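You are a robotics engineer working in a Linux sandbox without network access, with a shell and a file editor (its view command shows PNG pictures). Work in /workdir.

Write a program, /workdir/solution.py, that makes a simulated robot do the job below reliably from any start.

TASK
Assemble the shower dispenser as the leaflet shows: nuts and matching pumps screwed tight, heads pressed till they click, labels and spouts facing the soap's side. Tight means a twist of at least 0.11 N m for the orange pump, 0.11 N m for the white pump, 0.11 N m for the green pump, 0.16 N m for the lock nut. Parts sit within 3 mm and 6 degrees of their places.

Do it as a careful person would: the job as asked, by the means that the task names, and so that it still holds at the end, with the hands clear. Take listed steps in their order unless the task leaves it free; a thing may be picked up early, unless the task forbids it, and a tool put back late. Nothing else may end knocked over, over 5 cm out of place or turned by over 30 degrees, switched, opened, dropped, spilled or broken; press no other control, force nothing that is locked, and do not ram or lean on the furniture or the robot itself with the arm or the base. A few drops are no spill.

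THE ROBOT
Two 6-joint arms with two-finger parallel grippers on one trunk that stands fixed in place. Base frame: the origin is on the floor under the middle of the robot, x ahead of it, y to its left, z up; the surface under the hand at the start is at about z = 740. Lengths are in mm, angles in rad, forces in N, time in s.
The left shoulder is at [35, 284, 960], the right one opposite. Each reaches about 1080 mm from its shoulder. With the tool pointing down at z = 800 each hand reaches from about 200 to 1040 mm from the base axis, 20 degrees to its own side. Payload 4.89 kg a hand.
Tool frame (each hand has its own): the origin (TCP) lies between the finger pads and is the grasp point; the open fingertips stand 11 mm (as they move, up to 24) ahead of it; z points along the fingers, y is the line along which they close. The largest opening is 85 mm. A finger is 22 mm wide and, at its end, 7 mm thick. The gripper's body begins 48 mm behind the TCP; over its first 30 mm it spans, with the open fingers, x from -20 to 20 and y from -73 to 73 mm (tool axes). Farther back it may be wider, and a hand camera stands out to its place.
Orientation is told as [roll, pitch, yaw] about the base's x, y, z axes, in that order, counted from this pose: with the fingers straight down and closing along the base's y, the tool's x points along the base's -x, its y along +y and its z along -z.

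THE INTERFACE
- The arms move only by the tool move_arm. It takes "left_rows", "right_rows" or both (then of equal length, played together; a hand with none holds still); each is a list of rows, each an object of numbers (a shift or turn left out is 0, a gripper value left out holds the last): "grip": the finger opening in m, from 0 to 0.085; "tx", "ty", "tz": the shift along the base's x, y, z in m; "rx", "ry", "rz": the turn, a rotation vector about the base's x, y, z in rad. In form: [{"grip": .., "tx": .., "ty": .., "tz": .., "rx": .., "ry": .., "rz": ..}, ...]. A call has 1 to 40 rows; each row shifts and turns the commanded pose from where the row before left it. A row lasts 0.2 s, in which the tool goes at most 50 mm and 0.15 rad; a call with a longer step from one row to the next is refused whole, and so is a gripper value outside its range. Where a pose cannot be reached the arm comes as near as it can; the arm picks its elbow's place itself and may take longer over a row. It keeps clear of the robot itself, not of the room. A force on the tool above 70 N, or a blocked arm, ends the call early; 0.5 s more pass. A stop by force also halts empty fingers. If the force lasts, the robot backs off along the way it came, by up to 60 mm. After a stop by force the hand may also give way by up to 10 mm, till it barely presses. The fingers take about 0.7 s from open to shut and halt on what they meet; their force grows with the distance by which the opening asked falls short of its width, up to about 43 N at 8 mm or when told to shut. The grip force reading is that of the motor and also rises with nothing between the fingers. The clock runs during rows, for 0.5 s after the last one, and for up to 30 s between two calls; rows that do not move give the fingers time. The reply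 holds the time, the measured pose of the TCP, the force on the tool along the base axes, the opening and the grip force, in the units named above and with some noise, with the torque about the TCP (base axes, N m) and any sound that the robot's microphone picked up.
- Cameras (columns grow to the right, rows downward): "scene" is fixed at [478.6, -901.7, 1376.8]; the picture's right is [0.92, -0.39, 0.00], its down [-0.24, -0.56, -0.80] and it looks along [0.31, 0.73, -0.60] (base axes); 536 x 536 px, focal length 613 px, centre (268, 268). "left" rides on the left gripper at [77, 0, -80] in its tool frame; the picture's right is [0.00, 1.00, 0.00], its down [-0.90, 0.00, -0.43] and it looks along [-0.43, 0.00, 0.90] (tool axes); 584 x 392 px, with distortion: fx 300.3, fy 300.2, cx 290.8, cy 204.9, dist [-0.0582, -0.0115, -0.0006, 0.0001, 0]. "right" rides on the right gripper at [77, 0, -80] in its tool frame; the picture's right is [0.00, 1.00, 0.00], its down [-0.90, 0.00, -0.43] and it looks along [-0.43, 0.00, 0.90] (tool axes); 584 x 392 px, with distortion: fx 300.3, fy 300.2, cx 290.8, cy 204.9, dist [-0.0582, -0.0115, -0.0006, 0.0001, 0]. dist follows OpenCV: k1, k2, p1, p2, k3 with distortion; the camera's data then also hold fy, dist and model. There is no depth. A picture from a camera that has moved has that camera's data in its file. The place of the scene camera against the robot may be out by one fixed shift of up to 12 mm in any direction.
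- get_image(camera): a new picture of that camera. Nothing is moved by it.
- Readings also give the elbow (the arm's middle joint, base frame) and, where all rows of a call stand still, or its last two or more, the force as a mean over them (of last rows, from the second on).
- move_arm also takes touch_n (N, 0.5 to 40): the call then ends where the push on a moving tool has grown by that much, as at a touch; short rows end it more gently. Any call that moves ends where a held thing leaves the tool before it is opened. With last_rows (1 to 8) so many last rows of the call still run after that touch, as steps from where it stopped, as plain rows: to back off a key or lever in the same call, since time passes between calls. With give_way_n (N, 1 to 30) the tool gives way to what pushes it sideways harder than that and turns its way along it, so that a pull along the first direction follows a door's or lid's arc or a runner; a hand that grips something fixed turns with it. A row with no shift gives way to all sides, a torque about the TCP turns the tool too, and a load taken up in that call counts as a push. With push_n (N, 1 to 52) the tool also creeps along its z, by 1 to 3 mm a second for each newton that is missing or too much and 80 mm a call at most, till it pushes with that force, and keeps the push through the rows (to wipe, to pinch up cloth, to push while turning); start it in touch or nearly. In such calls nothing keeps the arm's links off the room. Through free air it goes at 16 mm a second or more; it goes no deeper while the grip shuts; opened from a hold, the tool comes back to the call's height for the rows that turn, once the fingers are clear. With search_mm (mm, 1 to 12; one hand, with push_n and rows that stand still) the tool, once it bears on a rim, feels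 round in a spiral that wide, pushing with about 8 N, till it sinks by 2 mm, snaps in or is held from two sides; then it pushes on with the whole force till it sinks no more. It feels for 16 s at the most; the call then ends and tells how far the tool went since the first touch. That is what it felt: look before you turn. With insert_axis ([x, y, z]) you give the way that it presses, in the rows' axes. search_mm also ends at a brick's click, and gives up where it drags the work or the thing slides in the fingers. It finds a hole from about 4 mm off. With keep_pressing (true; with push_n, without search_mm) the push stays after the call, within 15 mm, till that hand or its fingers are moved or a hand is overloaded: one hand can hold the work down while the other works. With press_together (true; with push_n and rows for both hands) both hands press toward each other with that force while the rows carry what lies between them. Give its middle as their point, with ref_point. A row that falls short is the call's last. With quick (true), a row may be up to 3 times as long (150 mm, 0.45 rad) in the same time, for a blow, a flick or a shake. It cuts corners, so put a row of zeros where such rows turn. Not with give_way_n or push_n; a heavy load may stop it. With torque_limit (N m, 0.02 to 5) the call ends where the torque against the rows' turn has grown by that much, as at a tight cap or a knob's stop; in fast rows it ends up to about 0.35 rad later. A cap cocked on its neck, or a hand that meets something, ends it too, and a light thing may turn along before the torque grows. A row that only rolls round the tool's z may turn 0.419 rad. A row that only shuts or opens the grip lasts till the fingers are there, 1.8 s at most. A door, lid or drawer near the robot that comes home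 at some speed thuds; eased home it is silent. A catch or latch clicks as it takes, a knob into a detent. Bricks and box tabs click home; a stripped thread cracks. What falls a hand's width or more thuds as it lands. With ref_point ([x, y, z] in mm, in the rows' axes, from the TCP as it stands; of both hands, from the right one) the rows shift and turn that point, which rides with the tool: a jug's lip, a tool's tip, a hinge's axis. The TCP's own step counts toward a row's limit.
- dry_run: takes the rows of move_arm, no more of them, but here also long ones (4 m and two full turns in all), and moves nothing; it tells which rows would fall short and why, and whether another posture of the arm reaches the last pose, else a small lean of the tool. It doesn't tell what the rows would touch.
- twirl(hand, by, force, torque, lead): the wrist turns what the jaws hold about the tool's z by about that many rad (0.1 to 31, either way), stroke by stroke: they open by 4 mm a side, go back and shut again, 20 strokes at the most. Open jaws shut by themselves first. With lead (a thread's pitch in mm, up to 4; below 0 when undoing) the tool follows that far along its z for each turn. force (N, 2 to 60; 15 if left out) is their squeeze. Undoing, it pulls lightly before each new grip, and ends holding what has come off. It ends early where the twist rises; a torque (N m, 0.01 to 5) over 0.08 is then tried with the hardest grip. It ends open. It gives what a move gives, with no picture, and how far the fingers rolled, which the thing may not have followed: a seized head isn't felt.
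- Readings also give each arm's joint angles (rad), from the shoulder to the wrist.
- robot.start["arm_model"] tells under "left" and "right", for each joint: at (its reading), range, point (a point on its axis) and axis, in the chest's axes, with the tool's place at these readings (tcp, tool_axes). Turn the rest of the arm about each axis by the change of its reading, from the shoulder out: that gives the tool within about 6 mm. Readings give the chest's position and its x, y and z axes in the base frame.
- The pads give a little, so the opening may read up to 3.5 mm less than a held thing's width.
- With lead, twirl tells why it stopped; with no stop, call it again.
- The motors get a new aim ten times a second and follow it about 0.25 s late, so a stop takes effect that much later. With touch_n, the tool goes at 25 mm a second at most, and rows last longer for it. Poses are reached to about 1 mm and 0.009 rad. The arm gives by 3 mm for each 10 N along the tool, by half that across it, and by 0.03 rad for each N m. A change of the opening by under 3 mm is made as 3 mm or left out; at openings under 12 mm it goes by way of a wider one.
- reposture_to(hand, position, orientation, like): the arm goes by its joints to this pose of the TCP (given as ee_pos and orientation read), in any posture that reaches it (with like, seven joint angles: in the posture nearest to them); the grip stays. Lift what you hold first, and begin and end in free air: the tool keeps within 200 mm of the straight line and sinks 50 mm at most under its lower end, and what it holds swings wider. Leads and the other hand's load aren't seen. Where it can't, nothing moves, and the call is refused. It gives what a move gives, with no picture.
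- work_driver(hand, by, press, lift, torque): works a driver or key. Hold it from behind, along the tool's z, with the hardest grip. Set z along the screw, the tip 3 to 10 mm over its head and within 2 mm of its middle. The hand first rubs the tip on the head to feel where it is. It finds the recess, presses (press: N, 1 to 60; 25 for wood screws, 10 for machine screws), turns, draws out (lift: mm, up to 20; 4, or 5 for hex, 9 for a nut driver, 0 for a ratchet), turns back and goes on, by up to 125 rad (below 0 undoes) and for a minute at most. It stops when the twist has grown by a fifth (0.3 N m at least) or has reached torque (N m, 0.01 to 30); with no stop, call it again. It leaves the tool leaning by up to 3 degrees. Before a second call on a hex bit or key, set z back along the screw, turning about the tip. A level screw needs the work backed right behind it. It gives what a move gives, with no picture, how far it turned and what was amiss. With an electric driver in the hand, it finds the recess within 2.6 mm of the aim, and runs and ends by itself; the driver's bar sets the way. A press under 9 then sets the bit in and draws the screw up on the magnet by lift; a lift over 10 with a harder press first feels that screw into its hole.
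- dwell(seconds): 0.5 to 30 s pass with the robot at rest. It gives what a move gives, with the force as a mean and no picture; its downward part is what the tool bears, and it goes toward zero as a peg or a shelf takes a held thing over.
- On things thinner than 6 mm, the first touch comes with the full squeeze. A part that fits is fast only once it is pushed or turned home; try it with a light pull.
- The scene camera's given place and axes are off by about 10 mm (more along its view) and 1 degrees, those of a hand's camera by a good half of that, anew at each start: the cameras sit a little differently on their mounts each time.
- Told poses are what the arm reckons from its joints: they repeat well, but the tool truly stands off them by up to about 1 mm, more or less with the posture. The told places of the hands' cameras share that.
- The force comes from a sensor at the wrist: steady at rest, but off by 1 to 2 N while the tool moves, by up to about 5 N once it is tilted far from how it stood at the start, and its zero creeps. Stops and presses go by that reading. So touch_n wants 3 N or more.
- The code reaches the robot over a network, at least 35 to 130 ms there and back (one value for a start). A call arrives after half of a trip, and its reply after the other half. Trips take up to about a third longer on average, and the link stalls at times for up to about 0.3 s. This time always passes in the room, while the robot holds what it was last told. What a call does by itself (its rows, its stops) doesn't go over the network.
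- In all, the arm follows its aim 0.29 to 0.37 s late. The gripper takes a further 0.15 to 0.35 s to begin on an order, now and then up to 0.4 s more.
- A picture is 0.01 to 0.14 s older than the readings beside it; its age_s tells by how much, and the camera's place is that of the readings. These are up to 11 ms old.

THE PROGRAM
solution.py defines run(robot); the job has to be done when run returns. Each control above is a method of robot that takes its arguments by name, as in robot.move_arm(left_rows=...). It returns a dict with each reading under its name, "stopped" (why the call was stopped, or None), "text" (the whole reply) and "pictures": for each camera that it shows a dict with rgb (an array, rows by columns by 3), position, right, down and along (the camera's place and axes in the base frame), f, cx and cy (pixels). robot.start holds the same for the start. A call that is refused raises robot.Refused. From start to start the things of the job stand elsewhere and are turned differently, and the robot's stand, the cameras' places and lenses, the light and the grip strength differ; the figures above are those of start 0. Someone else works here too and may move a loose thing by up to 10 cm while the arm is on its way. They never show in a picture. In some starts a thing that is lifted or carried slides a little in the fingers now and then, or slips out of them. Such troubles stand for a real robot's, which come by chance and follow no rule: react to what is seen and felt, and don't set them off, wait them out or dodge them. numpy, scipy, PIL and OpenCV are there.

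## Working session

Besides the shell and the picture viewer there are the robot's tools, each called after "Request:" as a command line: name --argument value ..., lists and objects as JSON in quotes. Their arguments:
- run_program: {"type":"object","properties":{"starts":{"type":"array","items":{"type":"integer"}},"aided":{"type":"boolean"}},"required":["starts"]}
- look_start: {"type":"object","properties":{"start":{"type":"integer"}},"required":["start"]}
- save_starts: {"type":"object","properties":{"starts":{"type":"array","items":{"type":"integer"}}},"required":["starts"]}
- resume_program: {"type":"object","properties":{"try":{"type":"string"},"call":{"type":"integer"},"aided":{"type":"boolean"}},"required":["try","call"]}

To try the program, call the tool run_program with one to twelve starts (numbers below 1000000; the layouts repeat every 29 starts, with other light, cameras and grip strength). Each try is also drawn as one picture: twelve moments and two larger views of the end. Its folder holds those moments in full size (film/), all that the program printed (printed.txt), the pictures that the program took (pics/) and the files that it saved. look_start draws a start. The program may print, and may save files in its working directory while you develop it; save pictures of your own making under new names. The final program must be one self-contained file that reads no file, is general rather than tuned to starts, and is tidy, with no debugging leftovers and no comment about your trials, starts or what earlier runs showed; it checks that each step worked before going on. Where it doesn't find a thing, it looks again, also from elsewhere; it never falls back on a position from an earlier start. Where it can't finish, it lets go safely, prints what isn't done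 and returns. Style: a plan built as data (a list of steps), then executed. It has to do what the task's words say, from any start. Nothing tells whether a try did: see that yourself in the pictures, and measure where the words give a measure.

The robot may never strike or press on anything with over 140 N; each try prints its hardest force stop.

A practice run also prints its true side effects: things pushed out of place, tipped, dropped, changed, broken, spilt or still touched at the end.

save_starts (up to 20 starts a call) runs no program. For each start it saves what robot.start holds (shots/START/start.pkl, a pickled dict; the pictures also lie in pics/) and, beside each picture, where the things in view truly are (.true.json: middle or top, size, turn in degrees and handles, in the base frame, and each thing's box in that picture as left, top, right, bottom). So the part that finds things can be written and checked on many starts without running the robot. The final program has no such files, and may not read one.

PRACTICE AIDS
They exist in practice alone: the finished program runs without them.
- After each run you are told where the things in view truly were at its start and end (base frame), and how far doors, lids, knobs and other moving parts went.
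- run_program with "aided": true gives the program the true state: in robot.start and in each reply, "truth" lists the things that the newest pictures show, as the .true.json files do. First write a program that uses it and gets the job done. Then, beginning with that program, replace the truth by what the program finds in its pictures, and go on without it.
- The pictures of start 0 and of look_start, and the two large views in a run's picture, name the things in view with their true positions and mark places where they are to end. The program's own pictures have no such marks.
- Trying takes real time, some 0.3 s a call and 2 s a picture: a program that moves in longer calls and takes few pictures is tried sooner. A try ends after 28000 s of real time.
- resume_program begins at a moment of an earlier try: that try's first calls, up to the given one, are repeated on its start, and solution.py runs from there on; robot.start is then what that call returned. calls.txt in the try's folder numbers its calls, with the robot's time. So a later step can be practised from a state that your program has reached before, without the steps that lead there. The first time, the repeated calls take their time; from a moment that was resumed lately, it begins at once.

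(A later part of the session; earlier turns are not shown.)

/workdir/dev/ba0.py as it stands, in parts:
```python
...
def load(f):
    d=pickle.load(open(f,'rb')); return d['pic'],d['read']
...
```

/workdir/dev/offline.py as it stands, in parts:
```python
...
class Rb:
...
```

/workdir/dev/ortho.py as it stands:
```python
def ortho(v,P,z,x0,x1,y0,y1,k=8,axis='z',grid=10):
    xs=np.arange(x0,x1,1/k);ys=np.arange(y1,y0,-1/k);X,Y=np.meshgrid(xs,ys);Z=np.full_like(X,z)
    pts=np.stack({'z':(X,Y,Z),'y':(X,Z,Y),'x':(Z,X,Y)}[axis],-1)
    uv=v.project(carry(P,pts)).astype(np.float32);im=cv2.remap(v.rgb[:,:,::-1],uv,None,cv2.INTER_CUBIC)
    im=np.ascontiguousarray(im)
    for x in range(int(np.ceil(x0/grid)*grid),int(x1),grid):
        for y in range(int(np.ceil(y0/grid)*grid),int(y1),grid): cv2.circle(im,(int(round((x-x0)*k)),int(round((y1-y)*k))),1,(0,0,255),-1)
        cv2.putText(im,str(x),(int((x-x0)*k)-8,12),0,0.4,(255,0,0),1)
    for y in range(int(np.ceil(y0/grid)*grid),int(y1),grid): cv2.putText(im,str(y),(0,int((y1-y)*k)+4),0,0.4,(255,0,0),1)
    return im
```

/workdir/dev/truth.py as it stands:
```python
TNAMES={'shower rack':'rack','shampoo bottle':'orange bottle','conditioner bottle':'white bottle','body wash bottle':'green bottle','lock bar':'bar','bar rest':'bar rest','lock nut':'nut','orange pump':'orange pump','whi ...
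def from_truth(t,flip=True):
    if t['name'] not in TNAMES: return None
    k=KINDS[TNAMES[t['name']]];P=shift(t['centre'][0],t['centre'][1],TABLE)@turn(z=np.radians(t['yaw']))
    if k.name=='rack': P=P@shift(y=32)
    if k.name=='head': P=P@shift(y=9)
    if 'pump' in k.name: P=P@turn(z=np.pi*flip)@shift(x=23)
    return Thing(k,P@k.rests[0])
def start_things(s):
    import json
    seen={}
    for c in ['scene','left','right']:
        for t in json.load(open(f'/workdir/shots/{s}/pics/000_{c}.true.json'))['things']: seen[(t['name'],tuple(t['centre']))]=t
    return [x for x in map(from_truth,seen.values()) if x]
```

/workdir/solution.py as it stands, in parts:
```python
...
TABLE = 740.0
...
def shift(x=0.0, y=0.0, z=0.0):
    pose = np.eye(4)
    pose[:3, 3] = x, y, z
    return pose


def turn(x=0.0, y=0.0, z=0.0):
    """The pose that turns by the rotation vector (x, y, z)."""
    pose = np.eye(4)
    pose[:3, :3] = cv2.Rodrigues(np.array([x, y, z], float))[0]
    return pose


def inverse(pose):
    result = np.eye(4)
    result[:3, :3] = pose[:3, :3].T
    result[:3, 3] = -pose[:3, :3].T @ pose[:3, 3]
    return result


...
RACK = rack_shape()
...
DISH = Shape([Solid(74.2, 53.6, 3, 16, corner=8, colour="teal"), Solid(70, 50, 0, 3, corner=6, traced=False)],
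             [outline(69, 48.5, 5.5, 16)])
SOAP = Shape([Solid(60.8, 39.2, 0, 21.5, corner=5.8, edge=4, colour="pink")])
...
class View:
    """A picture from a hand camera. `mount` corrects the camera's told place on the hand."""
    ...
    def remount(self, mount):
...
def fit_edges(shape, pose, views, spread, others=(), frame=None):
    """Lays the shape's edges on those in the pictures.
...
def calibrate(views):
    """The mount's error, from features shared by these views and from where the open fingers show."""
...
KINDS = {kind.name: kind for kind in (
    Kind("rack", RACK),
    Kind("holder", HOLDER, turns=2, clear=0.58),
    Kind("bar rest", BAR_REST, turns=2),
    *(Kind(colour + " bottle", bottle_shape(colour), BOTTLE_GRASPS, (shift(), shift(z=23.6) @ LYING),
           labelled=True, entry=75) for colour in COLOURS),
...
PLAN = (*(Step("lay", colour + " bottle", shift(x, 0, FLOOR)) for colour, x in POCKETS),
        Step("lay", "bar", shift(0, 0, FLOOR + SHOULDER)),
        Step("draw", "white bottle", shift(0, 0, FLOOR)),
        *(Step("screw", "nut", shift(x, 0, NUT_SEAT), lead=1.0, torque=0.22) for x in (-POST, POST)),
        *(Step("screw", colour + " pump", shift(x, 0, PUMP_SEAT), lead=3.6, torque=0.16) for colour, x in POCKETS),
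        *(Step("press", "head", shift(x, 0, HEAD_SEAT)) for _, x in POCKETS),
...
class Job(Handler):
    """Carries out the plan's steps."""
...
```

Request:
run_program --starts '[287,288,289,290,291,292,293,294,295,296,297,298]' --aided false

```text
start 287: the program ran to its end; ended at 2016 s after 649 calls; force stops 0; side effects: none; picture: runs/047_start287/film.png
truly, at the start (base frame, mm): shower rack middle [778.0, -6.0, 803.0], turned -95.0 degrees; shampoo bottle middle [913.0, -79.0, 803.0], turned -33.0 degrees; conditioner bottle middle [876.0, -397.0, 803.0], turned 31.0 degrees; body wash bottle middle [842.0, -222.0, 803.0], turned 64.0 degrees; lock bar middle [670.0, 207.0, 754.0], turned -90.0 degrees; teal soap dish middle [869.0, 324.0, 748.0], turned 65.0 degrees; pink soap middle [836.0, 190.0, 751.0], turned -84.0 degrees; orange pump middle [813.0, -374.0, 754.0], turned -173.0 degrees; pump head middle [742.0, 247.0, 750.0], turned -63.0 degrees; white pump middle [639.0, 13.0, 754.0], turned -95.0 degrees; pump head middle [934.0, 69.0, 750.0], turned -100.0 degrees; green pump middle [954.0, -278.0, 755.0], turned 128.0 degrees; pump head middle [906.0, 145.0, 750.0], turned -123.0 degrees; lock nut middle [658.0, -133.0, 747.0], turned -77.0 degrees; lock nut middle [907.0, -199.0, 747.0], turned -22.0 degrees; pump holder middle [695.0, -295.0, 777.0], turned -90.0 degrees
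truly, at the end (base frame, mm): shower rack middle [777.0, -6.0, 803.0], turned -95.0 degrees; shampoo bottle middle [815.0, 63.0, 809.0], turned -94.0 degrees; conditioner bottle middle [809.0, -9.0, 809.0], turned -95.0 degrees; body wash bottle middle [804.0, -80.0, 809.0], turned -94.0 degrees; lock bar middle [810.0, -8.0, 849.0], turned -95.0 degrees; teal soap dish middle [743.0, -3.0, 754.0], turned 85.0 degrees; pink soap middle [743.0, -2.0, 761.0], turned -94.0 degrees; orange pump middle [815.0, 63.0, 844.0], turned 74.0 degrees; pump head middle [806.0, 64.0, 894.0], turned -95.0 degrees; white pump middle [809.0, -9.0, 844.0], turned 30.0 degrees; pump head middle [795.0, -79.0, 894.0], turned -96.0 degrees; green pump middle [804.0, -80.0, 844.0], turned 168.0 degrees; pump head middle [800.0, -8.0, 894.0], turned -94.0 degrees; lock nut middle [799.0, -134.0, 858.0], turned -50.0 degrees; lock nut middle [819.0, 117.0, 858.0], turned -10.0 degrees
Mishap: the green bottle slipped out of the fingers
Mishap: the nut slipped out of the fingers

start 288: the program ran to its end; ended at 2240 s after 761 calls; force stops 0; side effects: none; picture: runs/047_start288/film.png
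truly, at the start (base frame, mm): shower rack middle [763.0, -15.0, 803.0], turned -90.0 degrees; shampoo bottle middle [848.0, -382.0, 803.0], turned -22.0 degrees; conditioner bottle middle [736.0, -454.0, 803.0], turned 161.0 degrees; body wash bottle middle [905.0, 4.0, 803.0], turned -58.0 degrees; lock bar middle [650.0, 230.0, 754.0], turned -91.0 degrees; teal soap dish middle [810.0, 329.0, 748.0], turned 48.0 degrees; pink soap middle [911.0, 256.0, 751.0], turned -9.0 degrees; orange pump middle [892.0, -180.0, 754.0], turned 155.0 degrees; pump head middle [641.0, 18.0, 750.0], turned -38.0 degrees; white pump middle [774.0, -333.0, 754.0], turned -75.0 degrees; pump head middle [721.0, 296.0, 750.0], turned -35.0 degrees; green pump middle [651.0, -317.0, 754.0], turned 17.0 degrees; pump head middle [876.0, 164.0, 750.0], turned 113.0 degrees; lock nut middle [921.0, -107.0, 747.0], turned -62.0 degrees; lock nut middle [622.0, -114.0, 747.0], turned -101.0 degrees; pump holder middle [708.0, -294.0, 777.0], turned -101.0 degrees
truly, at the end (base frame, mm): shower rack middle [762.0, -15.0, 803.0], turned -91.0 degrees; shampoo bottle middle [795.0, 56.0, 809.0], turned -90.0 degrees; conditioner bottle middle [794.0, -15.0, 809.0], turned -90.0 degrees; body wash bottle middle [794.0, -88.0, 809.0], turned -90.0 degrees; lock bar middle [794.0, -16.0, 849.0], turned -91.0 degrees; teal soap dish middle [728.0, -16.0, 754.0], turned 89.0 degrees; pink soap middle [727.0, -13.0, 761.0], turned 90.0 degrees; orange pump middle [795.0, 56.0, 844.0], turned 152.0 degrees; pump head middle [785.0, -15.0, 894.0], turned -91.0 degrees; white pump middle [794.0, -15.0, 844.0], turned -150.0 degrees; pump head middle [786.0, 56.0, 894.0], turned -91.0 degrees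; green pump middle [794.0, -88.0, 844.0], turned 126.0 degrees; pump head middle [785.0, -87.0, 894.0], turned -91.0 degrees; lock nut middle [793.0, -142.0, 858.0], turned -110.0 degrees; lock nut middle [795.0, 110.0, 858.0], turned -88.0 degrees
Mishap: the orange pump slipped out of the fingers
Mishap: the soap slipped out of the fingers
Mishap: the soap slipped out of the fingers
Mishap: the soap slipped out of the fingers

start 289: the program ran to its end; ended at 1522 s after 430 calls; force stops 0; side effects: none; picture: runs/047_start289/film.png
truly, at the start (base frame, mm): shower rack middle [763.0, -65.0, 803.0], turned -90.0 degrees; shampoo bottle middle [792.0, -338.0, 803.0], turned -112.0 degrees; conditioner bottle middle [900.0, -105.0, 803.0], turned -170.0 degrees; body wash bottle middle [650.0, -116.0, 803.0], turned -176.0 degrees; lock bar middle [670.0, 157.0, 754.0], turned -90.0 degrees; teal soap dish middle [822.0, 183.0, 748.0], turned 119.0 degrees; pink soap middle [917.0, 10.0, 751.0], turned 143.0 degrees; orange pump middle [820.0, -472.0, 754.0], turned -116.0 degrees; pump head middle [927.0, 191.0, 750.0], turned -137.0 degrees; white pump middle [878.0, -393.0, 754.0], turned -29.0 degrees; pump head middle [611.0, 247.0, 750.0], turned 3.0 degrees; green pump middle [843.0, -535.0, 754.0], turned -142.0 degrees; pump head middle [847.0, 295.0, 750.0], turned -23.0 degrees; lock nut middle [647.0, -34.0, 747.0], turned -102.0 degrees; lock nut middle [901.0, -288.0, 747.0], turned 173.0 degrees; bar rest middle [670.0, 157.0, 746.0], turned -90.0 degrees
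truly, at the end (base frame, mm): shower rack middle [762.0, -65.0, 803.0], turned -90.0 degrees; shampoo bottle middle [794.0, 7.0, 809.0], turned -91.0 degrees; conditioner bottle middle [794.0, -66.0, 809.0], turned -91.0 degrees; body wash bottle middle [794.0, -137.0, 809.0], turned -90.0 degrees; lock bar middle [794.0, -65.0, 849.0], turned -90.0 degrees; teal soap dish middle [728.0, -65.0, 754.0], turned 89.0 degrees; pink soap middle [728.0, -65.0, 761.0], turned 90.0 degrees; orange pump middle [794.0, 7.0, 844.0], turned 149.0 degrees; pump head middle [785.0, -137.0, 894.0], turned -90.0 degrees; white pump middle [794.0, -66.0, 844.0], turned 63.0 degrees; pump head middle [785.0, -66.0, 894.0], turned -90.0 degrees; green pump middle [794.0, -137.0, 844.0], turned 153.0 degrees; pump head middle [785.0, 7.0, 894.0], turned -91.0 degrees; lock nut middle [793.0, -191.0, 858.0], turned -135.0 degrees; lock nut middle [794.0, 61.0, 858.0], turned 180.0 degrees

start 290: the program ran to its end; ended at 1571 s after 470 calls; force stops 0; side effects: none; picture: runs/047_start290/film.png
truly, at the start (base frame, mm): shower rack middle [781.0, -106.0, 803.0], turned -82.0 degrees; shampoo bottle middle [740.0, -596.0, 803.0], turned 176.0 degrees; conditioner bottle middle [840.0, -535.0, 803.0], turned 175.0 degrees; body wash bottle middle [792.0, -391.0, 803.0], turned -164.0 degrees; lock bar middle [662.0, 96.0, 754.0], turned -87.0 degrees; teal soap dish middle [856.0, 133.0, 748.0], turned -107.0 degrees; pink soap middle [766.0, 179.0, 751.0], turned -94.0 degrees; orange pump middle [790.0, -467.0, 754.0], turned 179.0 degrees; pump head middle [776.0, 275.0, 750.0], turned 79.0 degrees; white pump middle [889.0, -371.0, 754.0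], turned -144.0 degrees; pump head middle [957.0, 153.0, 750.0], turned -133.0 degrees; green pump middle [639.0, -104.0, 754.0], turned 138.0 degrees; pump head middle [960.0, -84.0, 750.0], turned -150.0 degrees; lock nut middle [641.0, -274.0, 747.0], turned 53.0 degrees; lock nut middle [608.0, 12.0, 747.0], turned 89.0 degrees; bar rest middle [662.0, 96.0, 746.0], turned -87.0 degrees
truly, at the end (base frame, mm): shower rack middle [781.0, -106.0, 803.0], turned -82.0 degrees; shampoo bottle middle [803.0, -31.0, 809.0], turned -81.0 degrees; conditioner bottle middle [813.0, -102.0, 809.0], turned -82.0 degrees; body wash bottle middle [822.0, -174.0, 809.0], turned -82.0 degrees; lock bar middle [813.0, -102.0, 849.0], turned -83.0 degrees; teal soap dish middle [747.0, -111.0, 754.0], turned -82.0 degrees; pink soap middle [747.0, -111.0, 761.0], turned -82.0 degrees; orange pump middle [803.0, -31.0, 844.0], turned 161.0 degrees; pump head middle [795.0, -32.0, 894.0], turned -82.0 degrees; white pump middle [813.0, -102.0, 844.0], turned -118.0 degrees; pump head middle [804.0, -103.0, 894.0], turned -83.0 degrees; green pump middle [822.0, -174.0, 844.0], turned -142.0 degrees; pump head middle [813.0, -175.0, 894.0], turned -82.0 degrees; lock nut middle [796.0, 23.0, 858.0], turned 74.0 degrees; lock nut middle [829.0, -227.0, 858.0], turned 42.0 degrees

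start 291: the program ran to its end; ended at 1865 s after 572 calls; force stops 0; side effects: none; picture: runs/047_start291/film.png
truly, at the start (base frame, mm): shower rack middle [763.0, -115.0, 803.0], turned -90.0 degrees; shampoo bottle middle [862.0, -357.0, 803.0], turned 35.0 degrees; conditioner bottle middle [919.0, -225.0, 803.0], turned -27.0 degrees; body wash bottle middle [761.0, -556.0, 803.0], turned 69.0 degrees; lock bar middle [645.0, 75.0, 754.0], turned -93.0 degrees; teal soap dish middle [805.0, 234.0, 748.0], turned -142.0 degrees; pink soap middle [904.0, -115.0, 751.0], turned 70.0 degrees; orange pump middle [750.0, -426.0, 754.0], turned 178.0 degrees; pump head middle [724.0, 138.0, 750.0], turned 21.0 degrees; white pump middle [672.0, -143.0, 754.0], turned 23.0 degrees; pump head middle [887.0, -5.0, 750.0], turned 147.0 degrees; green pump middle [882.0, -529.0, 754.0], turned 38.0 degrees; pump head middle [900.0, 160.0, 750.0], turned -63.0 degrees; lock nut middle [835.0, 103.0, 747.0], turned -55.0 degrees; lock nut middle [628.0, -103.0, 747.0], turned 31.0 degrees; bar rest middle [645.0, 75.0, 746.0], turned -93.0 degrees
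truly, at the end (base frame, mm): shower rack middle [763.0, -115.0, 803.0], turned -90.0 degrees; shampoo bottle middle [795.0, -44.0, 809.0], turned -90.0 degrees; conditioner bottle middle [795.0, -115.0, 809.0], turned -92.0 degrees; body wash bottle middle [795.0, -187.0, 809.0], turned -91.0 degrees; lock bar middle [795.0, -115.0, 849.0], turned -90.0 degrees; teal soap dish middle [730.0, -115.0, 754.0], turned -90.0 degrees; pink soap middle [731.0, -115.0, 761.0], turned 90.0 degrees; orange pump middle [795.0, -44.0, 844.0], turned 100.0 degrees; pump head middle [786.0, -115.0, 894.0], turned -91.0 degrees; white pump middle [795.0, -115.0, 844.0], turned -120.0 degrees; pump head middle [786.0, -187.0, 894.0], turned -90.0 degrees; green pump middle [795.0, -187.0, 844.0], turned -136.0 degrees; pump head middle [786.0, -43.0, 894.0], turned -92.0 degrees; lock nut middle [795.0, 11.0, 858.0], turned -60.0 degrees; lock nut middle [794.0, -241.0, 858.0], turned 45.0 degrees
Mishap: the head slipped out of the fingers
Mishap: the head slipped out of the fingers

start 292: the program ran to its end; ended at 1820 s after 550 calls; force stops 0; side effects: none; picture: runs/047_start292/film.png
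truly, at the start (base frame, mm): shower rack middle [763.0, -65.0, 803.0], turned -90.0 degrees; shampoo bottle middle [903.0, -489.0, 803.0], turned 83.0 degrees; conditioner bottle middle [709.0, -489.0, 803.0], turned 142.0 degrees; body wash bottle middle [880.0, -396.0, 803.0], turned -101.0 degrees; lock bar middle [642.0, 122.0, 754.0], turned -92.0 degrees; teal soap dish middle [846.0, 222.0, 748.0], turned -173.0 degrees; pink soap middle [905.0, -26.0, 751.0], turned -133.0 degrees; orange pump middle [815.0, -340.0, 754.0], turned -44.0 degrees; pump head middle [900.0, 51.0, 750.0], turned -6.0 degrees; white pump middle [932.0, -223.0, 754.0], turned 55.0 degrees; pump head middle [828.0, 148.0, 750.0], turned 127.0 degrees; green pump middle [853.0, -136.0, 754.0], turned 177.0 degrees; pump head middle [719.0, 213.0, 750.0], turned 6.0 degrees; lock nut middle [662.0, -203.0, 747.0], turned -168.0 degrees; lock nut middle [886.0, -164.0, 747.0], turned 2.0 degrees; bar rest middle [642.0, 122.0, 746.0], turned -92.0 degrees
truly, at the end (base frame, mm): shower rack middle [762.0, -65.0, 803.0], turned -90.0 degrees; shampoo bottle middle [794.0, 7.0, 809.0], turned -89.0 degrees; conditioner bottle middle [794.0, -65.0, 809.0], turned -91.0 degrees; body wash bottle middle [795.0, -136.0, 809.0], turned -92.0 degrees; lock bar middle [795.0, -65.0, 849.0], turned -90.0 degrees; teal soap dish middle [727.0, -65.0, 754.0], turned -90.0 degrees; pink soap middle [727.0, -64.0, 761.0], turned -90.0 degrees; orange pump middle [794.0, 7.0, 844.0], turned 19.0 degrees; pump head middle [786.0, -136.0, 894.0], turned -90.0 degrees; white pump middle [794.0, -65.0, 844.0], turned 130.0 degrees; pump head middle [785.0, -65.0, 894.0], turned -89.0 degrees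; green pump middle [795.0, -136.0, 844.0], turned -106.0 degrees; pump head middle [785.0, 7.0, 894.0], turned -92.0 degrees; lock nut middle [795.0, 61.0, 858.0], turned -160.0 degrees; lock nut middle [794.0, -191.0, 858.0], turned -164.0 degrees
Mishap: the white pump is not where it was

start 293: the program ran to its end; ended at 1982 s after 639 calls; force stops 0; side effects: none; picture: runs/047_start293/film.png
truly, at the start (base frame, mm): shower rack middle [763.0, 35.0, 803.0], turned -90.0 degrees; shampoo bottle middle [793.0, -248.0, 803.0], turned 16.0 degrees; conditioner bottle middle [906.0, -320.0, 803.0], turned -43.0 degrees; body wash bottle middle [693.0, -418.0, 803.0], turned -68.0 degrees; lock bar middle [656.0, 273.0, 754.0], turned -90.0 degrees; teal soap dish middle [845.0, 243.0, 748.0], turned 167.0 degrees; pink soap middle [909.0, 59.0, 751.0], turned -16.0 degrees; orange pump middle [616.0, -334.0, 755.0], turned 72.0 degrees; pump head middle [744.0, 233.0, 750.0], turned -80.0 degrees; white pump middle [663.0, -93.0, 754.0], turned -174.0 degrees; pump head middle [943.0, 248.0, 750.0], turned -160.0 degrees; green pump middle [932.0, -192.0, 754.0], turned -136.0 degrees; pump head middle [849.0, 333.0, 750.0], turned -46.0 degrees; lock nut middle [652.0, 49.0, 747.0], turned 121.0 degrees; lock nut middle [639.0, -6.0, 747.0], turned 85.0 degrees; bar rest middle [656.0, 273.0, 746.0], turned -90.0 degrees
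truly, at the end (base frame, mm): shower rack middle [763.0, 35.0, 803.0], turned -90.0 degrees; shampoo bottle middle [796.0, 106.0, 809.0], turned -90.0 degrees; conditioner bottle middle [795.0, 34.0, 809.0], turned -89.0 degrees; body wash bottle middle [794.0, -37.0, 809.0], turned -90.0 degrees; lock bar middle [795.0, 34.0, 849.0], turned -90.0 degrees; teal soap dish middle [728.0, 35.0, 754.0], turned -90.0 degrees; pink soap middle [727.0, 35.0, 761.0], turned 90.0 degrees; orange pump middle [796.0, 106.0, 844.0], turned -150.0 degrees; pump head middle [785.0, -37.0, 894.0], turned -90.0 degrees; white pump middle [795.0, 34.0, 844.0], turned 9.0 degrees; pump head middle [786.0, 34.0, 894.0], turned -89.0 degrees; green pump middle [794.0, -37.0, 844.0], turned -134.0 degrees; pump head middle [787.0, 107.0, 894.0], turned -92.0 degrees; lock nut middle [794.0, -91.0, 858.0], turned 72.0 degrees
Mishap: the orange bottle slipped out of the fingers
Mishap: the orange bottle slipped out of the fingers
Mishap: the fingers missed the head

start 294: the program ran to its end; ended at 3018 s after 1092 calls; force stops 0; side effects: none; picture: runs/047_start294/film.png
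truly, at the start (base frame, mm): shower rack middle [763.0, -115.0, 803.0], turned -90.0 degrees; shampoo bottle middle [928.0, -386.0, 803.0], turned -61.0 degrees; conditioner bottle middle [861.0, -501.0, 803.0], turned -77.0 degrees; body wash bottle middle [910.0, -244.0, 803.0], turned 6.0 degrees; lock bar middle [651.0, 131.0, 754.0], turned -84.0 degrees; teal soap dish middle [795.0, 151.0, 748.0], turned 82.0 degrees; pink soap middle [646.0, -82.0, 751.0], turned -167.0 degrees; orange pump middle [805.0, -364.0, 754.0], turned 115.0 degrees; pump head middle [879.0, -17.0, 750.0], turned 165.0 degrees; white pump middle [905.0, -314.0, 754.0], turned -135.0 degrees; pump head middle [899.0, 168.0, 750.0], turned -93.0 degrees; green pump middle [753.0, -371.0, 754.0], turned 64.0 degrees; pump head middle [899.0, 40.0, 750.0], turned 71.0 degrees; lock nut middle [876.0, -84.0, 747.0], turned -10.0 degrees; lock nut middle [925.0, -303.0, 747.0], turned -130.0 degrees; pump holder middle [694.0, -394.0, 777.0], turned -80.0 degrees
truly, at the end (base frame, mm): shower rack middle [763.0, -115.0, 803.0], turned -90.0 degrees; shampoo bottle middle [795.0, -43.0, 809.0], turned -90.0 degrees; conditioner bottle middle [795.0, -115.0, 809.0], turned -90.0 degrees; body wash bottle middle [795.0, -187.0, 809.0], turned -89.0 degrees; lock bar middle [795.0, -115.0, 849.0], turned -90.0 degrees; teal soap dish middle [729.0, -114.0, 754.0], turned 90.0 degrees; pink soap middle [729.0, -114.0, 761.0], turned -90.0 degrees; orange pump middle [795.0, -43.0, 844.0], turned 100.0 degrees; pump head middle [786.0, -187.0, 894.0], turned -90.0 degrees; white pump middle [795.0, -115.0, 844.0], turned 69.0 degrees; pump head middle [786.0, -43.0, 894.0], turned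 -91.0 degrees; green pump middle [795.0, -187.0, 844.0], turned 39.0 degrees; pump head middle [786.0, -115.0, 894.0], turned -90.0 degrees; lock nut middle [794.0, 11.0, 858.0], turned 135.0 degrees; lock nut middle [795.0, -241.0, 858.0], turned 89.0 degrees
Mishap: the bar slipped out of the fingers
Mishap: the bar slipped out of the fingers
Mishap: the nut slipped out of the fingers
Mishap: the head slipped out of the fingers
Mishap: the head slipped out of the fingers
Mishap: the head slipped out of the fingers
Mishap: the fingers missed the head
Mishap: the fingers missed the head
Mishap: the fingers missed the head

start 295: the program ran to its end; ended at 1687 s after 519 calls; force stops 0; side effects: none; picture: runs/047_start295/film.png
truly, at the start (base frame, mm): shower rack middle [763.0, -15.0, 803.0], turned -90.0 degrees; shampoo bottle middle [734.0, -425.0, 803.0], turned 79.0 degrees; conditioner bottle middle [903.0, -453.0, 803.0], turned 19.0 degrees; body wash bottle middle [637.0, 20.0, 803.0], turned 15.0 degrees; lock bar middle [670.0, 207.0, 754.0], turned -90.0 degrees; teal soap dish middle [903.0, 262.0, 748.0], turned 131.0 degrees; pink soap middle [926.0, 3.0, 751.0], turned -148.0 degrees; orange pump middle [902.0, -284.0, 754.0], turned -93.0 degrees; pump head middle [818.0, 293.0, 750.0], turned 89.0 degrees; white pump middle [773.0, -358.0, 754.0], turned 133.0 degrees; pump head middle [902.0, 181.0, 750.0], turned 69.0 degrees; green pump middle [655.0, -79.0, 754.0], turned 129.0 degrees; pump head middle [906.0, 80.0, 750.0], turned 43.0 degrees; lock nut middle [867.0, -167.0, 747.0], turned 82.0 degrees; lock nut middle [635.0, -437.0, 747.0], turned 174.0 degrees; pump holder middle [698.0, -283.0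, 777.0], turned -85.0 degrees
truly, at the end (base frame, mm): shower rack middle [763.0, -15.0, 803.0], turned -90.0 degrees; shampoo bottle middle [796.0, 56.0, 809.0], turned -90.0 degrees; conditioner bottle middle [795.0, -15.0, 809.0], turned -90.0 degrees; body wash bottle middle [795.0, -87.0, 809.0], turned -90.0 degrees; lock bar middle [795.0, -15.0, 849.0], turned -90.0 degrees; teal soap dish middle [730.0, -15.0, 754.0], turned 90.0 degrees; pink soap middle [730.0, -15.0, 761.0], turned -91.0 degrees; orange pump middle [796.0, 56.0, 844.0], turned 136.0 degrees; pump head middle [787.0, 56.0, 894.0], turned -91.0 degrees; white pump middle [795.0, -15.0, 844.0], turned -119.0 degrees; pump head middle [786.0, -87.0, 894.0], turned -91.0 degrees; green pump middle [795.0, -87.0, 844.0], turned -65.0 degrees; pump head middle [786.0, -15.0, 894.0], turned -90.0 degrees; lock nut middle [795.0, -141.0, 858.0], turned -33.0 degrees; lock nut middle [795.0, 111.0, 858.0], turned 176.0 degrees
Mishap: the soap does not sit right

start 296: the program ran to its end; ended at 1820 s after 580 calls; force stops 0; side effects: none; picture: runs/047_start296/film.png
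truly, at the start (base frame, mm): shower rack middle [770.0, 47.0, 803.0], turned -93.0 degrees; shampoo bottle middle [785.0, -167.0, 803.0], turned -51.0 degrees; conditioner bottle middle [894.0, -89.0, 803.0], turned -59.0 degrees; body wash bottle middle [869.0, -250.0, 803.0], turned -99.0 degrees; lock bar middle [666.0, 249.0, 754.0], turned -91.0 degrees; teal soap dish middle [864.0, 366.0, 748.0], turned 66.0 degrees; pink soap middle [907.0, 11.0, 751.0], turned -82.0 degrees; orange pump middle [877.0, -351.0, 754.0], turned -150.0 degrees; pump head middle [890.0, 104.0, 750.0], turned -171.0 degrees; white pump middle [732.0, -364.0, 754.0], turned -12.0 degrees; pump head middle [909.0, 281.0, 750.0], turned -28.0 degrees; green pump middle [624.0, -153.0, 754.0], turned -68.0 degrees; pump head middle [747.0, 329.0, 750.0], turned -23.0 degrees; lock nut middle [649.0, -413.0, 747.0], turned 108.0 degrees; lock nut middle [657.0, 56.0, 747.0], turned -23.0 degrees; pump holder middle [695.0, -245.0, 777.0], turned -90.0 degrees
truly, at the end (base frame, mm): shower rack middle [769.0, 47.0, 803.0], turned -93.0 degrees; shampoo bottle middle [805.0, 116.0, 809.0], turned -93.0 degrees; conditioner bottle middle [801.0, 45.0, 809.0], turned -94.0 degrees; body wash bottle middle [797.0, -27.0, 809.0], turned -94.0 degrees; lock bar middle [800.0, 45.0, 849.0], turned -93.0 degrees; teal soap dish middle [735.0, 48.0, 754.0], turned 87.0 degrees; pink soap middle [735.0, 48.0, 761.0], turned 87.0 degrees; orange pump middle [805.0, 116.0, 844.0], turned -170.0 degrees; pump head middle [788.0, -26.0, 894.0], turned -93.0 degrees; white pump middle [801.0, 45.0, 844.0], turned 66.0 degrees; pump head middle [792.0, 45.0, 894.0], turned -93.0 degrees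; green pump middle [797.0, -27.0, 844.0], turned -149.0 degrees; pump head middle [796.0, 117.0, 894.0], turned -94.0 degrees; lock nut middle [794.0, -80.0, 858.0], turned 116.0 degrees; lock nut middle [807.0, 171.0, 858.0], turned -24.0 degrees
Mishap: the nut slipped out of the fingers
Mishap: the fingers missed the head

start 297: the program ran to its end; ended at 2443 s after 886 calls; force stops 0; side effects: none; picture: runs/047_start297/film.png
truly, at the start (base frame, mm): shower rack middle [871.0, -113.0, 803.0], turned -91.0 degrees; shampoo bottle middle [1024.0, -241.0, 803.0], turned -26.0 degrees; conditioner bottle middle [834.0, -552.0, 803.0], turned -52.0 degrees; body wash bottle middle [880.0, -367.0, 803.0], turned 67.0 degrees; lock bar middle [753.0, 114.0, 754.0], turned -90.0 degrees; teal soap dish middle [889.0, 142.0, 748.0], turned 22.0 degrees; pink soap middle [1003.0, -78.0, 751.0], turned -141.0 degrees; orange pump middle [713.0, -461.0, 754.0], turned -127.0 degrees; pump head middle [985.0, 22.0, 750.0], turned 4.0 degrees; white pump middle [751.0, -200.0, 754.0], turned 180.0 degrees; pump head middle [889.0, 220.0, 750.0], turned 9.0 degrees; green pump middle [975.0, -545.0, 754.0], turned -85.0 degrees; pump head middle [750.0, -72.0, 750.0], turned 68.0 degrees; lock nut middle [759.0, -133.0, 747.0], turned 171.0 degrees; lock nut middle [710.0, -297.0, 747.0], turned 87.0 degrees; pump holder middle [786.0, -377.0, 777.0], turned -92.0 degrees
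truly, at the end (base frame, mm): shower rack middle [810.0, -110.0, 803.0], turned -94.0 degrees; shampoo bottle middle [846.0, -41.0, 809.0], turned -93.0 degrees; conditioner bottle middle [842.0, -112.0, 809.0], turned -93.0 degrees; body wash bottle middle [838.0, -184.0, 809.0], turned -94.0 degrees; lock bar middle [842.0, -112.0, 849.0], turned -94.0 degrees; teal soap dish middle [777.0, -107.0, 754.0], turned 86.0 degrees; pink soap middle [776.0, -109.0, 761.0], turned 87.0 degrees; orange pump middle [846.0, -41.0, 844.0], turned 104.0 degrees; pump head middle [829.0, -183.0, 894.0], turned -94.0 degrees; white pump middle [842.0, -112.0, 844.0], turned 23.0 degrees; pump head middle [833.0, -112.0, 894.0], turned -95.0 degrees; green pump middle [838.0, -184.0, 844.0], turned 175.0 degrees; pump head middle [838.0, -40.0, 894.0], turned -95.0 degrees; lock nut middle [850.0, 14.0, 858.0], turned -9.0 degrees; lock nut middle [834.0, -238.0, 858.0], turned 103.0 degrees
Mishap: the white pump is not where it was
Mishap: the orange pump is not where it was
Mishap: the white pump is not where it was
Mishap: the fingers met something on their way round the white pump
Mishap: the fingers met something on their way round the white pump

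start 298: the program ran to its end; ended at 1672 s after 509 calls; force stops 0; side effects: none; picture: runs/047_start298/film.png
truly, at the start (base frame, mm): shower rack middle [774.0, -103.0, 803.0], turned -91.0 degrees; shampoo bottle middle [775.0, -449.0, 803.0], turned -30.0 degrees; conditioner bottle middle [767.0, -559.0, 803.0], turned 124.0 degrees; body wash bottle middle [896.0, -423.0, 803.0], turned 35.0 degrees; lock bar middle [643.0, 112.0, 754.0], turned -92.0 degrees; teal soap dish middle [798.0, 167.0, 748.0], turned -75.0 degrees; pink soap middle [895.0, 102.0, 751.0], turned -90.0 degrees; orange pump middle [700.0, -558.0, 754.0], turned 136.0 degrees; pump head middle [943.0, 247.0, 750.0], turned 16.0 degrees; white pump middle [595.0, -510.0, 754.0], turned -179.0 degrees; pump head middle [901.0, -85.0, 750.0], turned 150.0 degrees; green pump middle [852.0, -528.0, 754.0], turned 71.0 degrees; pump head middle [719.0, 240.0, 750.0], turned -162.0 degrees; lock nut middle [899.0, -271.0, 747.0], turned 168.0 degrees; lock nut middle [819.0, -310.0, 747.0], turned -87.0 degrees; pump holder middle [659.0, -419.0, 777.0], turned -83.0 degrees
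truly, at the end (base frame, mm): shower rack middle [774.0, -102.0, 803.0], turned -91.0 degrees; shampoo bottle middle [807.0, -31.0, 809.0], turned -92.0 degrees; conditioner bottle middle [806.0, -102.0, 809.0], turned -91.0 degrees; body wash bottle middle [805.0, -174.0, 809.0], turned -92.0 degrees; lock bar middle [806.0, -103.0, 849.0], turned -91.0 degrees; teal soap dish middle [739.0, -103.0, 754.0], turned -91.0 degrees; pink soap middle [740.0, -103.0, 761.0], turned -91.0 degrees; orange pump middle [807.0, -31.0, 844.0], turned 148.0 degrees; pump head middle [796.0, -174.0, 894.0], turned -93.0 degrees; white pump middle [806.0, -102.0, 844.0], turned 45.0 degrees; pump head middle [797.0, -102.0, 894.0], turned -93.0 degrees; green pump middle [805.0, -174.0, 844.0], turned 60.0 degrees; pump head middle [798.0, -31.0, 894.0], turned -88.0 degrees; lock nut middle [808.0, 23.0, 858.0], turned 179.0 degrees; lock nut middle [804.0, -229.0, 858.0], turned -80.0 degrees; pump holder middle [659.0, -419.0, 777.0], turned -83.0 degrees
Mishap: the green pump slipped out of the fingers
```

```bash
cd /workdir; md5sum solution.py; export OMP_NUM_THREADS=1; python - <<'E'
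import cv2,glob,numpy as np,json
def crop(f,P,n=200,k=2.2):
    j=json.load(open(f[:-4]+'.json'));d=np.array(P)-j['position'];z=d@j['along']
    u=j['cx']+300*(d@j['right'])/z;v=j['cy']+300*(d@j['down'])/z
    if z<50 or not(40<u<544 and 30<v<330): return None
    im=cv2.resize(cv2.getRectSubPix(cv2.imread(f),(n,n),(u,v)),(440,440),interpolation=cv2.INTER_CUBIC);cv2.putText(im,f.split('start')[1],(4,16),0,0.5,(0,0,255),1);return im
rows=[]
for run,P,n in (('293',(796,161,858),170),('288',(728,-15,765),200)):
    fs=sorted(glob.glob(f'/workdir/runs/047_start{run}/pics/*.png'),key=lambda f:int(f.split('/')[-1].split('_')[0]))
    ims=[im for im in (crop(f,P,n) for f in fs[-30:]) if im is not None]
    rows.append(np.hstack(ims[-4:]))
cv2.imwrite('pics/m.png',np.vstack(rows))
E
```

```text
fbdbbcc4ca7e4b4e4854ce3048388201  solution.py
```

View /workdir/pics/m.png

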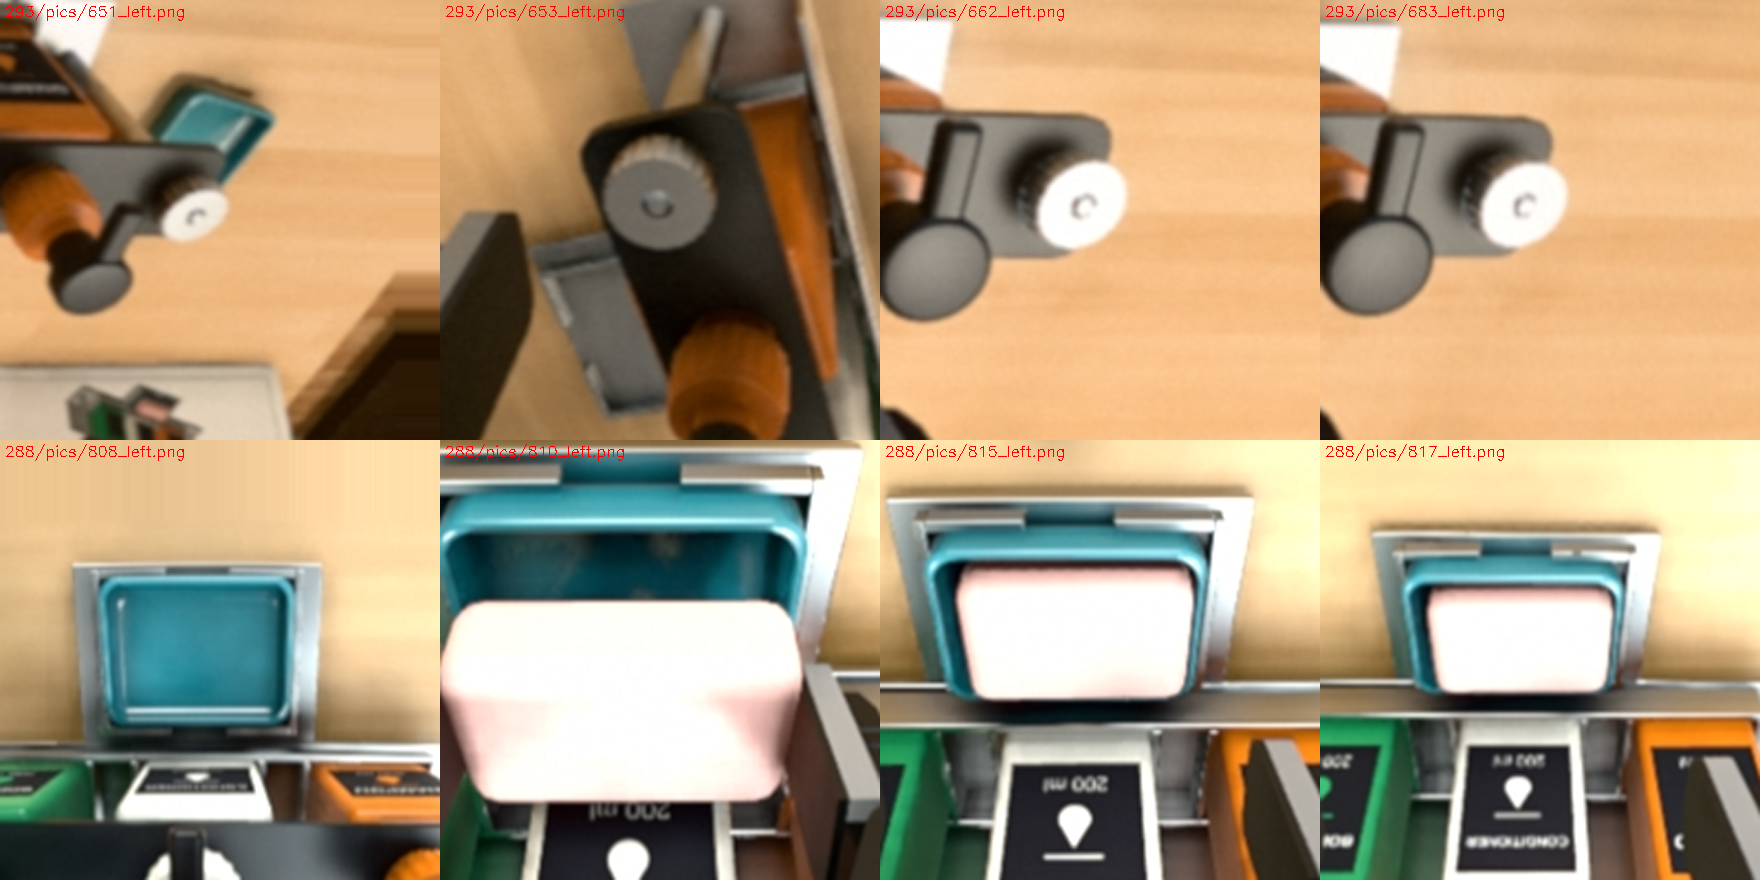

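View /workdir/runs/047_start293/film.png

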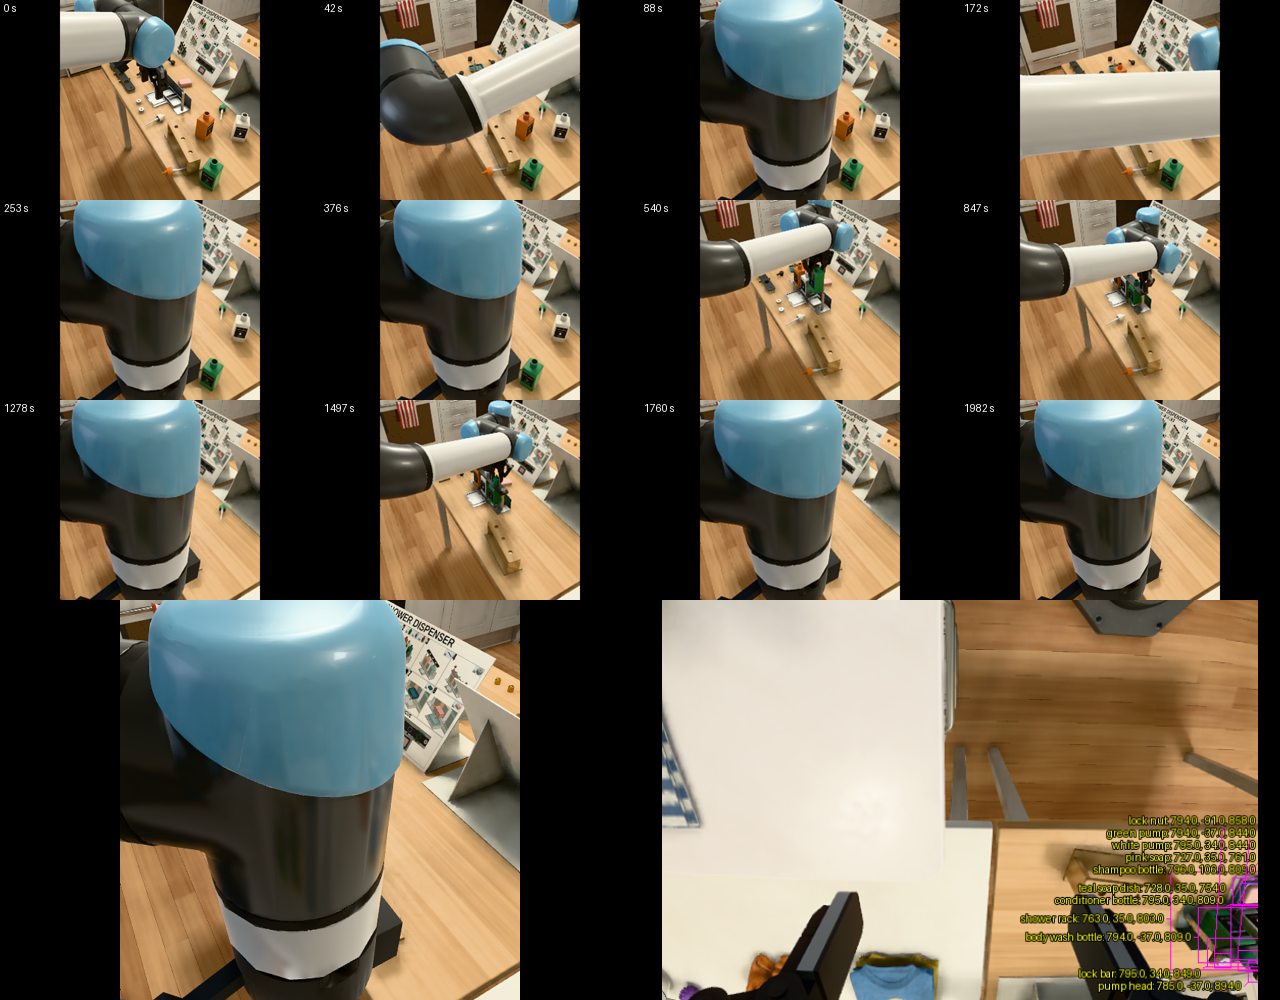

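Request:
save_starts --starts '[288]'

```text
shots/288: start.pkl, pics/000_scene.true.json, pics/000_right.true.json, pics/000_left.true.json
```

```bash
cd /workdir; export OMP_NUM_THREADS=1 OPENBLAS_NUM_THREADS=1; cat > dev/x53.py <<'E'
exec(open('/workdir/dev/offline.py').read())
import json
run='/workdir/runs/047_start288';rb=Rb(288).start;J=Job(Rb(288));h=J.hands[0]
cam=inverse(h.pose)@View(rb['pictures']['left'],h.pose,85,np.eye(4)).told
def load(f,op):
    p=json.load(open(f[:-4]+'.json'));p['rgb']=cv2.imread(f)[:,:,::-1].copy()
    T=shift(*p['position']);T[:3,:3]=Rotation.from_matrix(np.stack([p[a] for a in('right','down','along')],1)).as_matrix()
    return View(p,T@inverse(cam),op,np.eye(4))
fs=sorted(glob.glob(run+'/pics/*_left.png'))
m=calibrate([load(f,85.1) for f in fs[1:13]]);V=[load(f,69) for f in fs[-2:]]
for v in V: v.remount(m)
rack=shift(794.3,-15.5,TABLE)@turn(z=np.radians(-90.6));parts=[(KINDS[s.part].shape,rack@s.seat) for s in PLAN if s.action!='draw']
rack,s0=fit_edges(RACK,rack,V,(2,2,0,0,0,0.01),parts);parts=[(KINDS[s.part].shape,rack@s.seat) for s in PLAN if s.action!='draw']
sp=(2,2,0,0,0,0.04)
soap,s2=fit_edges(SOAP,parts[-1][1],V,sp,parts[:-1]+[(RACK,rack)]);dish,s1=fit_edges(DISH,parts[-2][1],V,sp,parts[:-2]+[(RACK,rack),(SOAP,soap)])
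print('shares',s0,s1,s2);print('dish off its place',(inverse(parts[-2][1])@dish)[:2,3],'soap off its place',(inverse(parts[-1][1])@soap)[:2,3],'soap off dish',(inverse(dish)@soap)[:2,3])
E
python dev/x53.py; grep -c "slipped out" runs/047_*/printed.txt | tr '\n' ' '; cmp solution.py runs/047_start298/solution.py && echo same
```

```text
shares 0.8250191864927091 0.9088397790055248 0.9824561403508771
dish off its place [ 1.16 -0.18] soap off its place [-1.55 -0.73] soap off dish [-2.71 -0.54]
runs/047_start287/printed.txt:2 runs/047_start288/printed.txt:4 runs/047_start289/printed.txt:0 runs/047_start290/printed.txt:0 runs/047_start291/printed.txt:2 runs/047_start292/printed.txt:0 runs/047_start293/printed.txt:2 runs/047_start294/printed.txt:6 runs/047_start295/printed.txt:0 runs/047_start296/printed.txt:1 runs/047_start297/printed.txt:0 runs/047_start298/printed.txt:1 same
```

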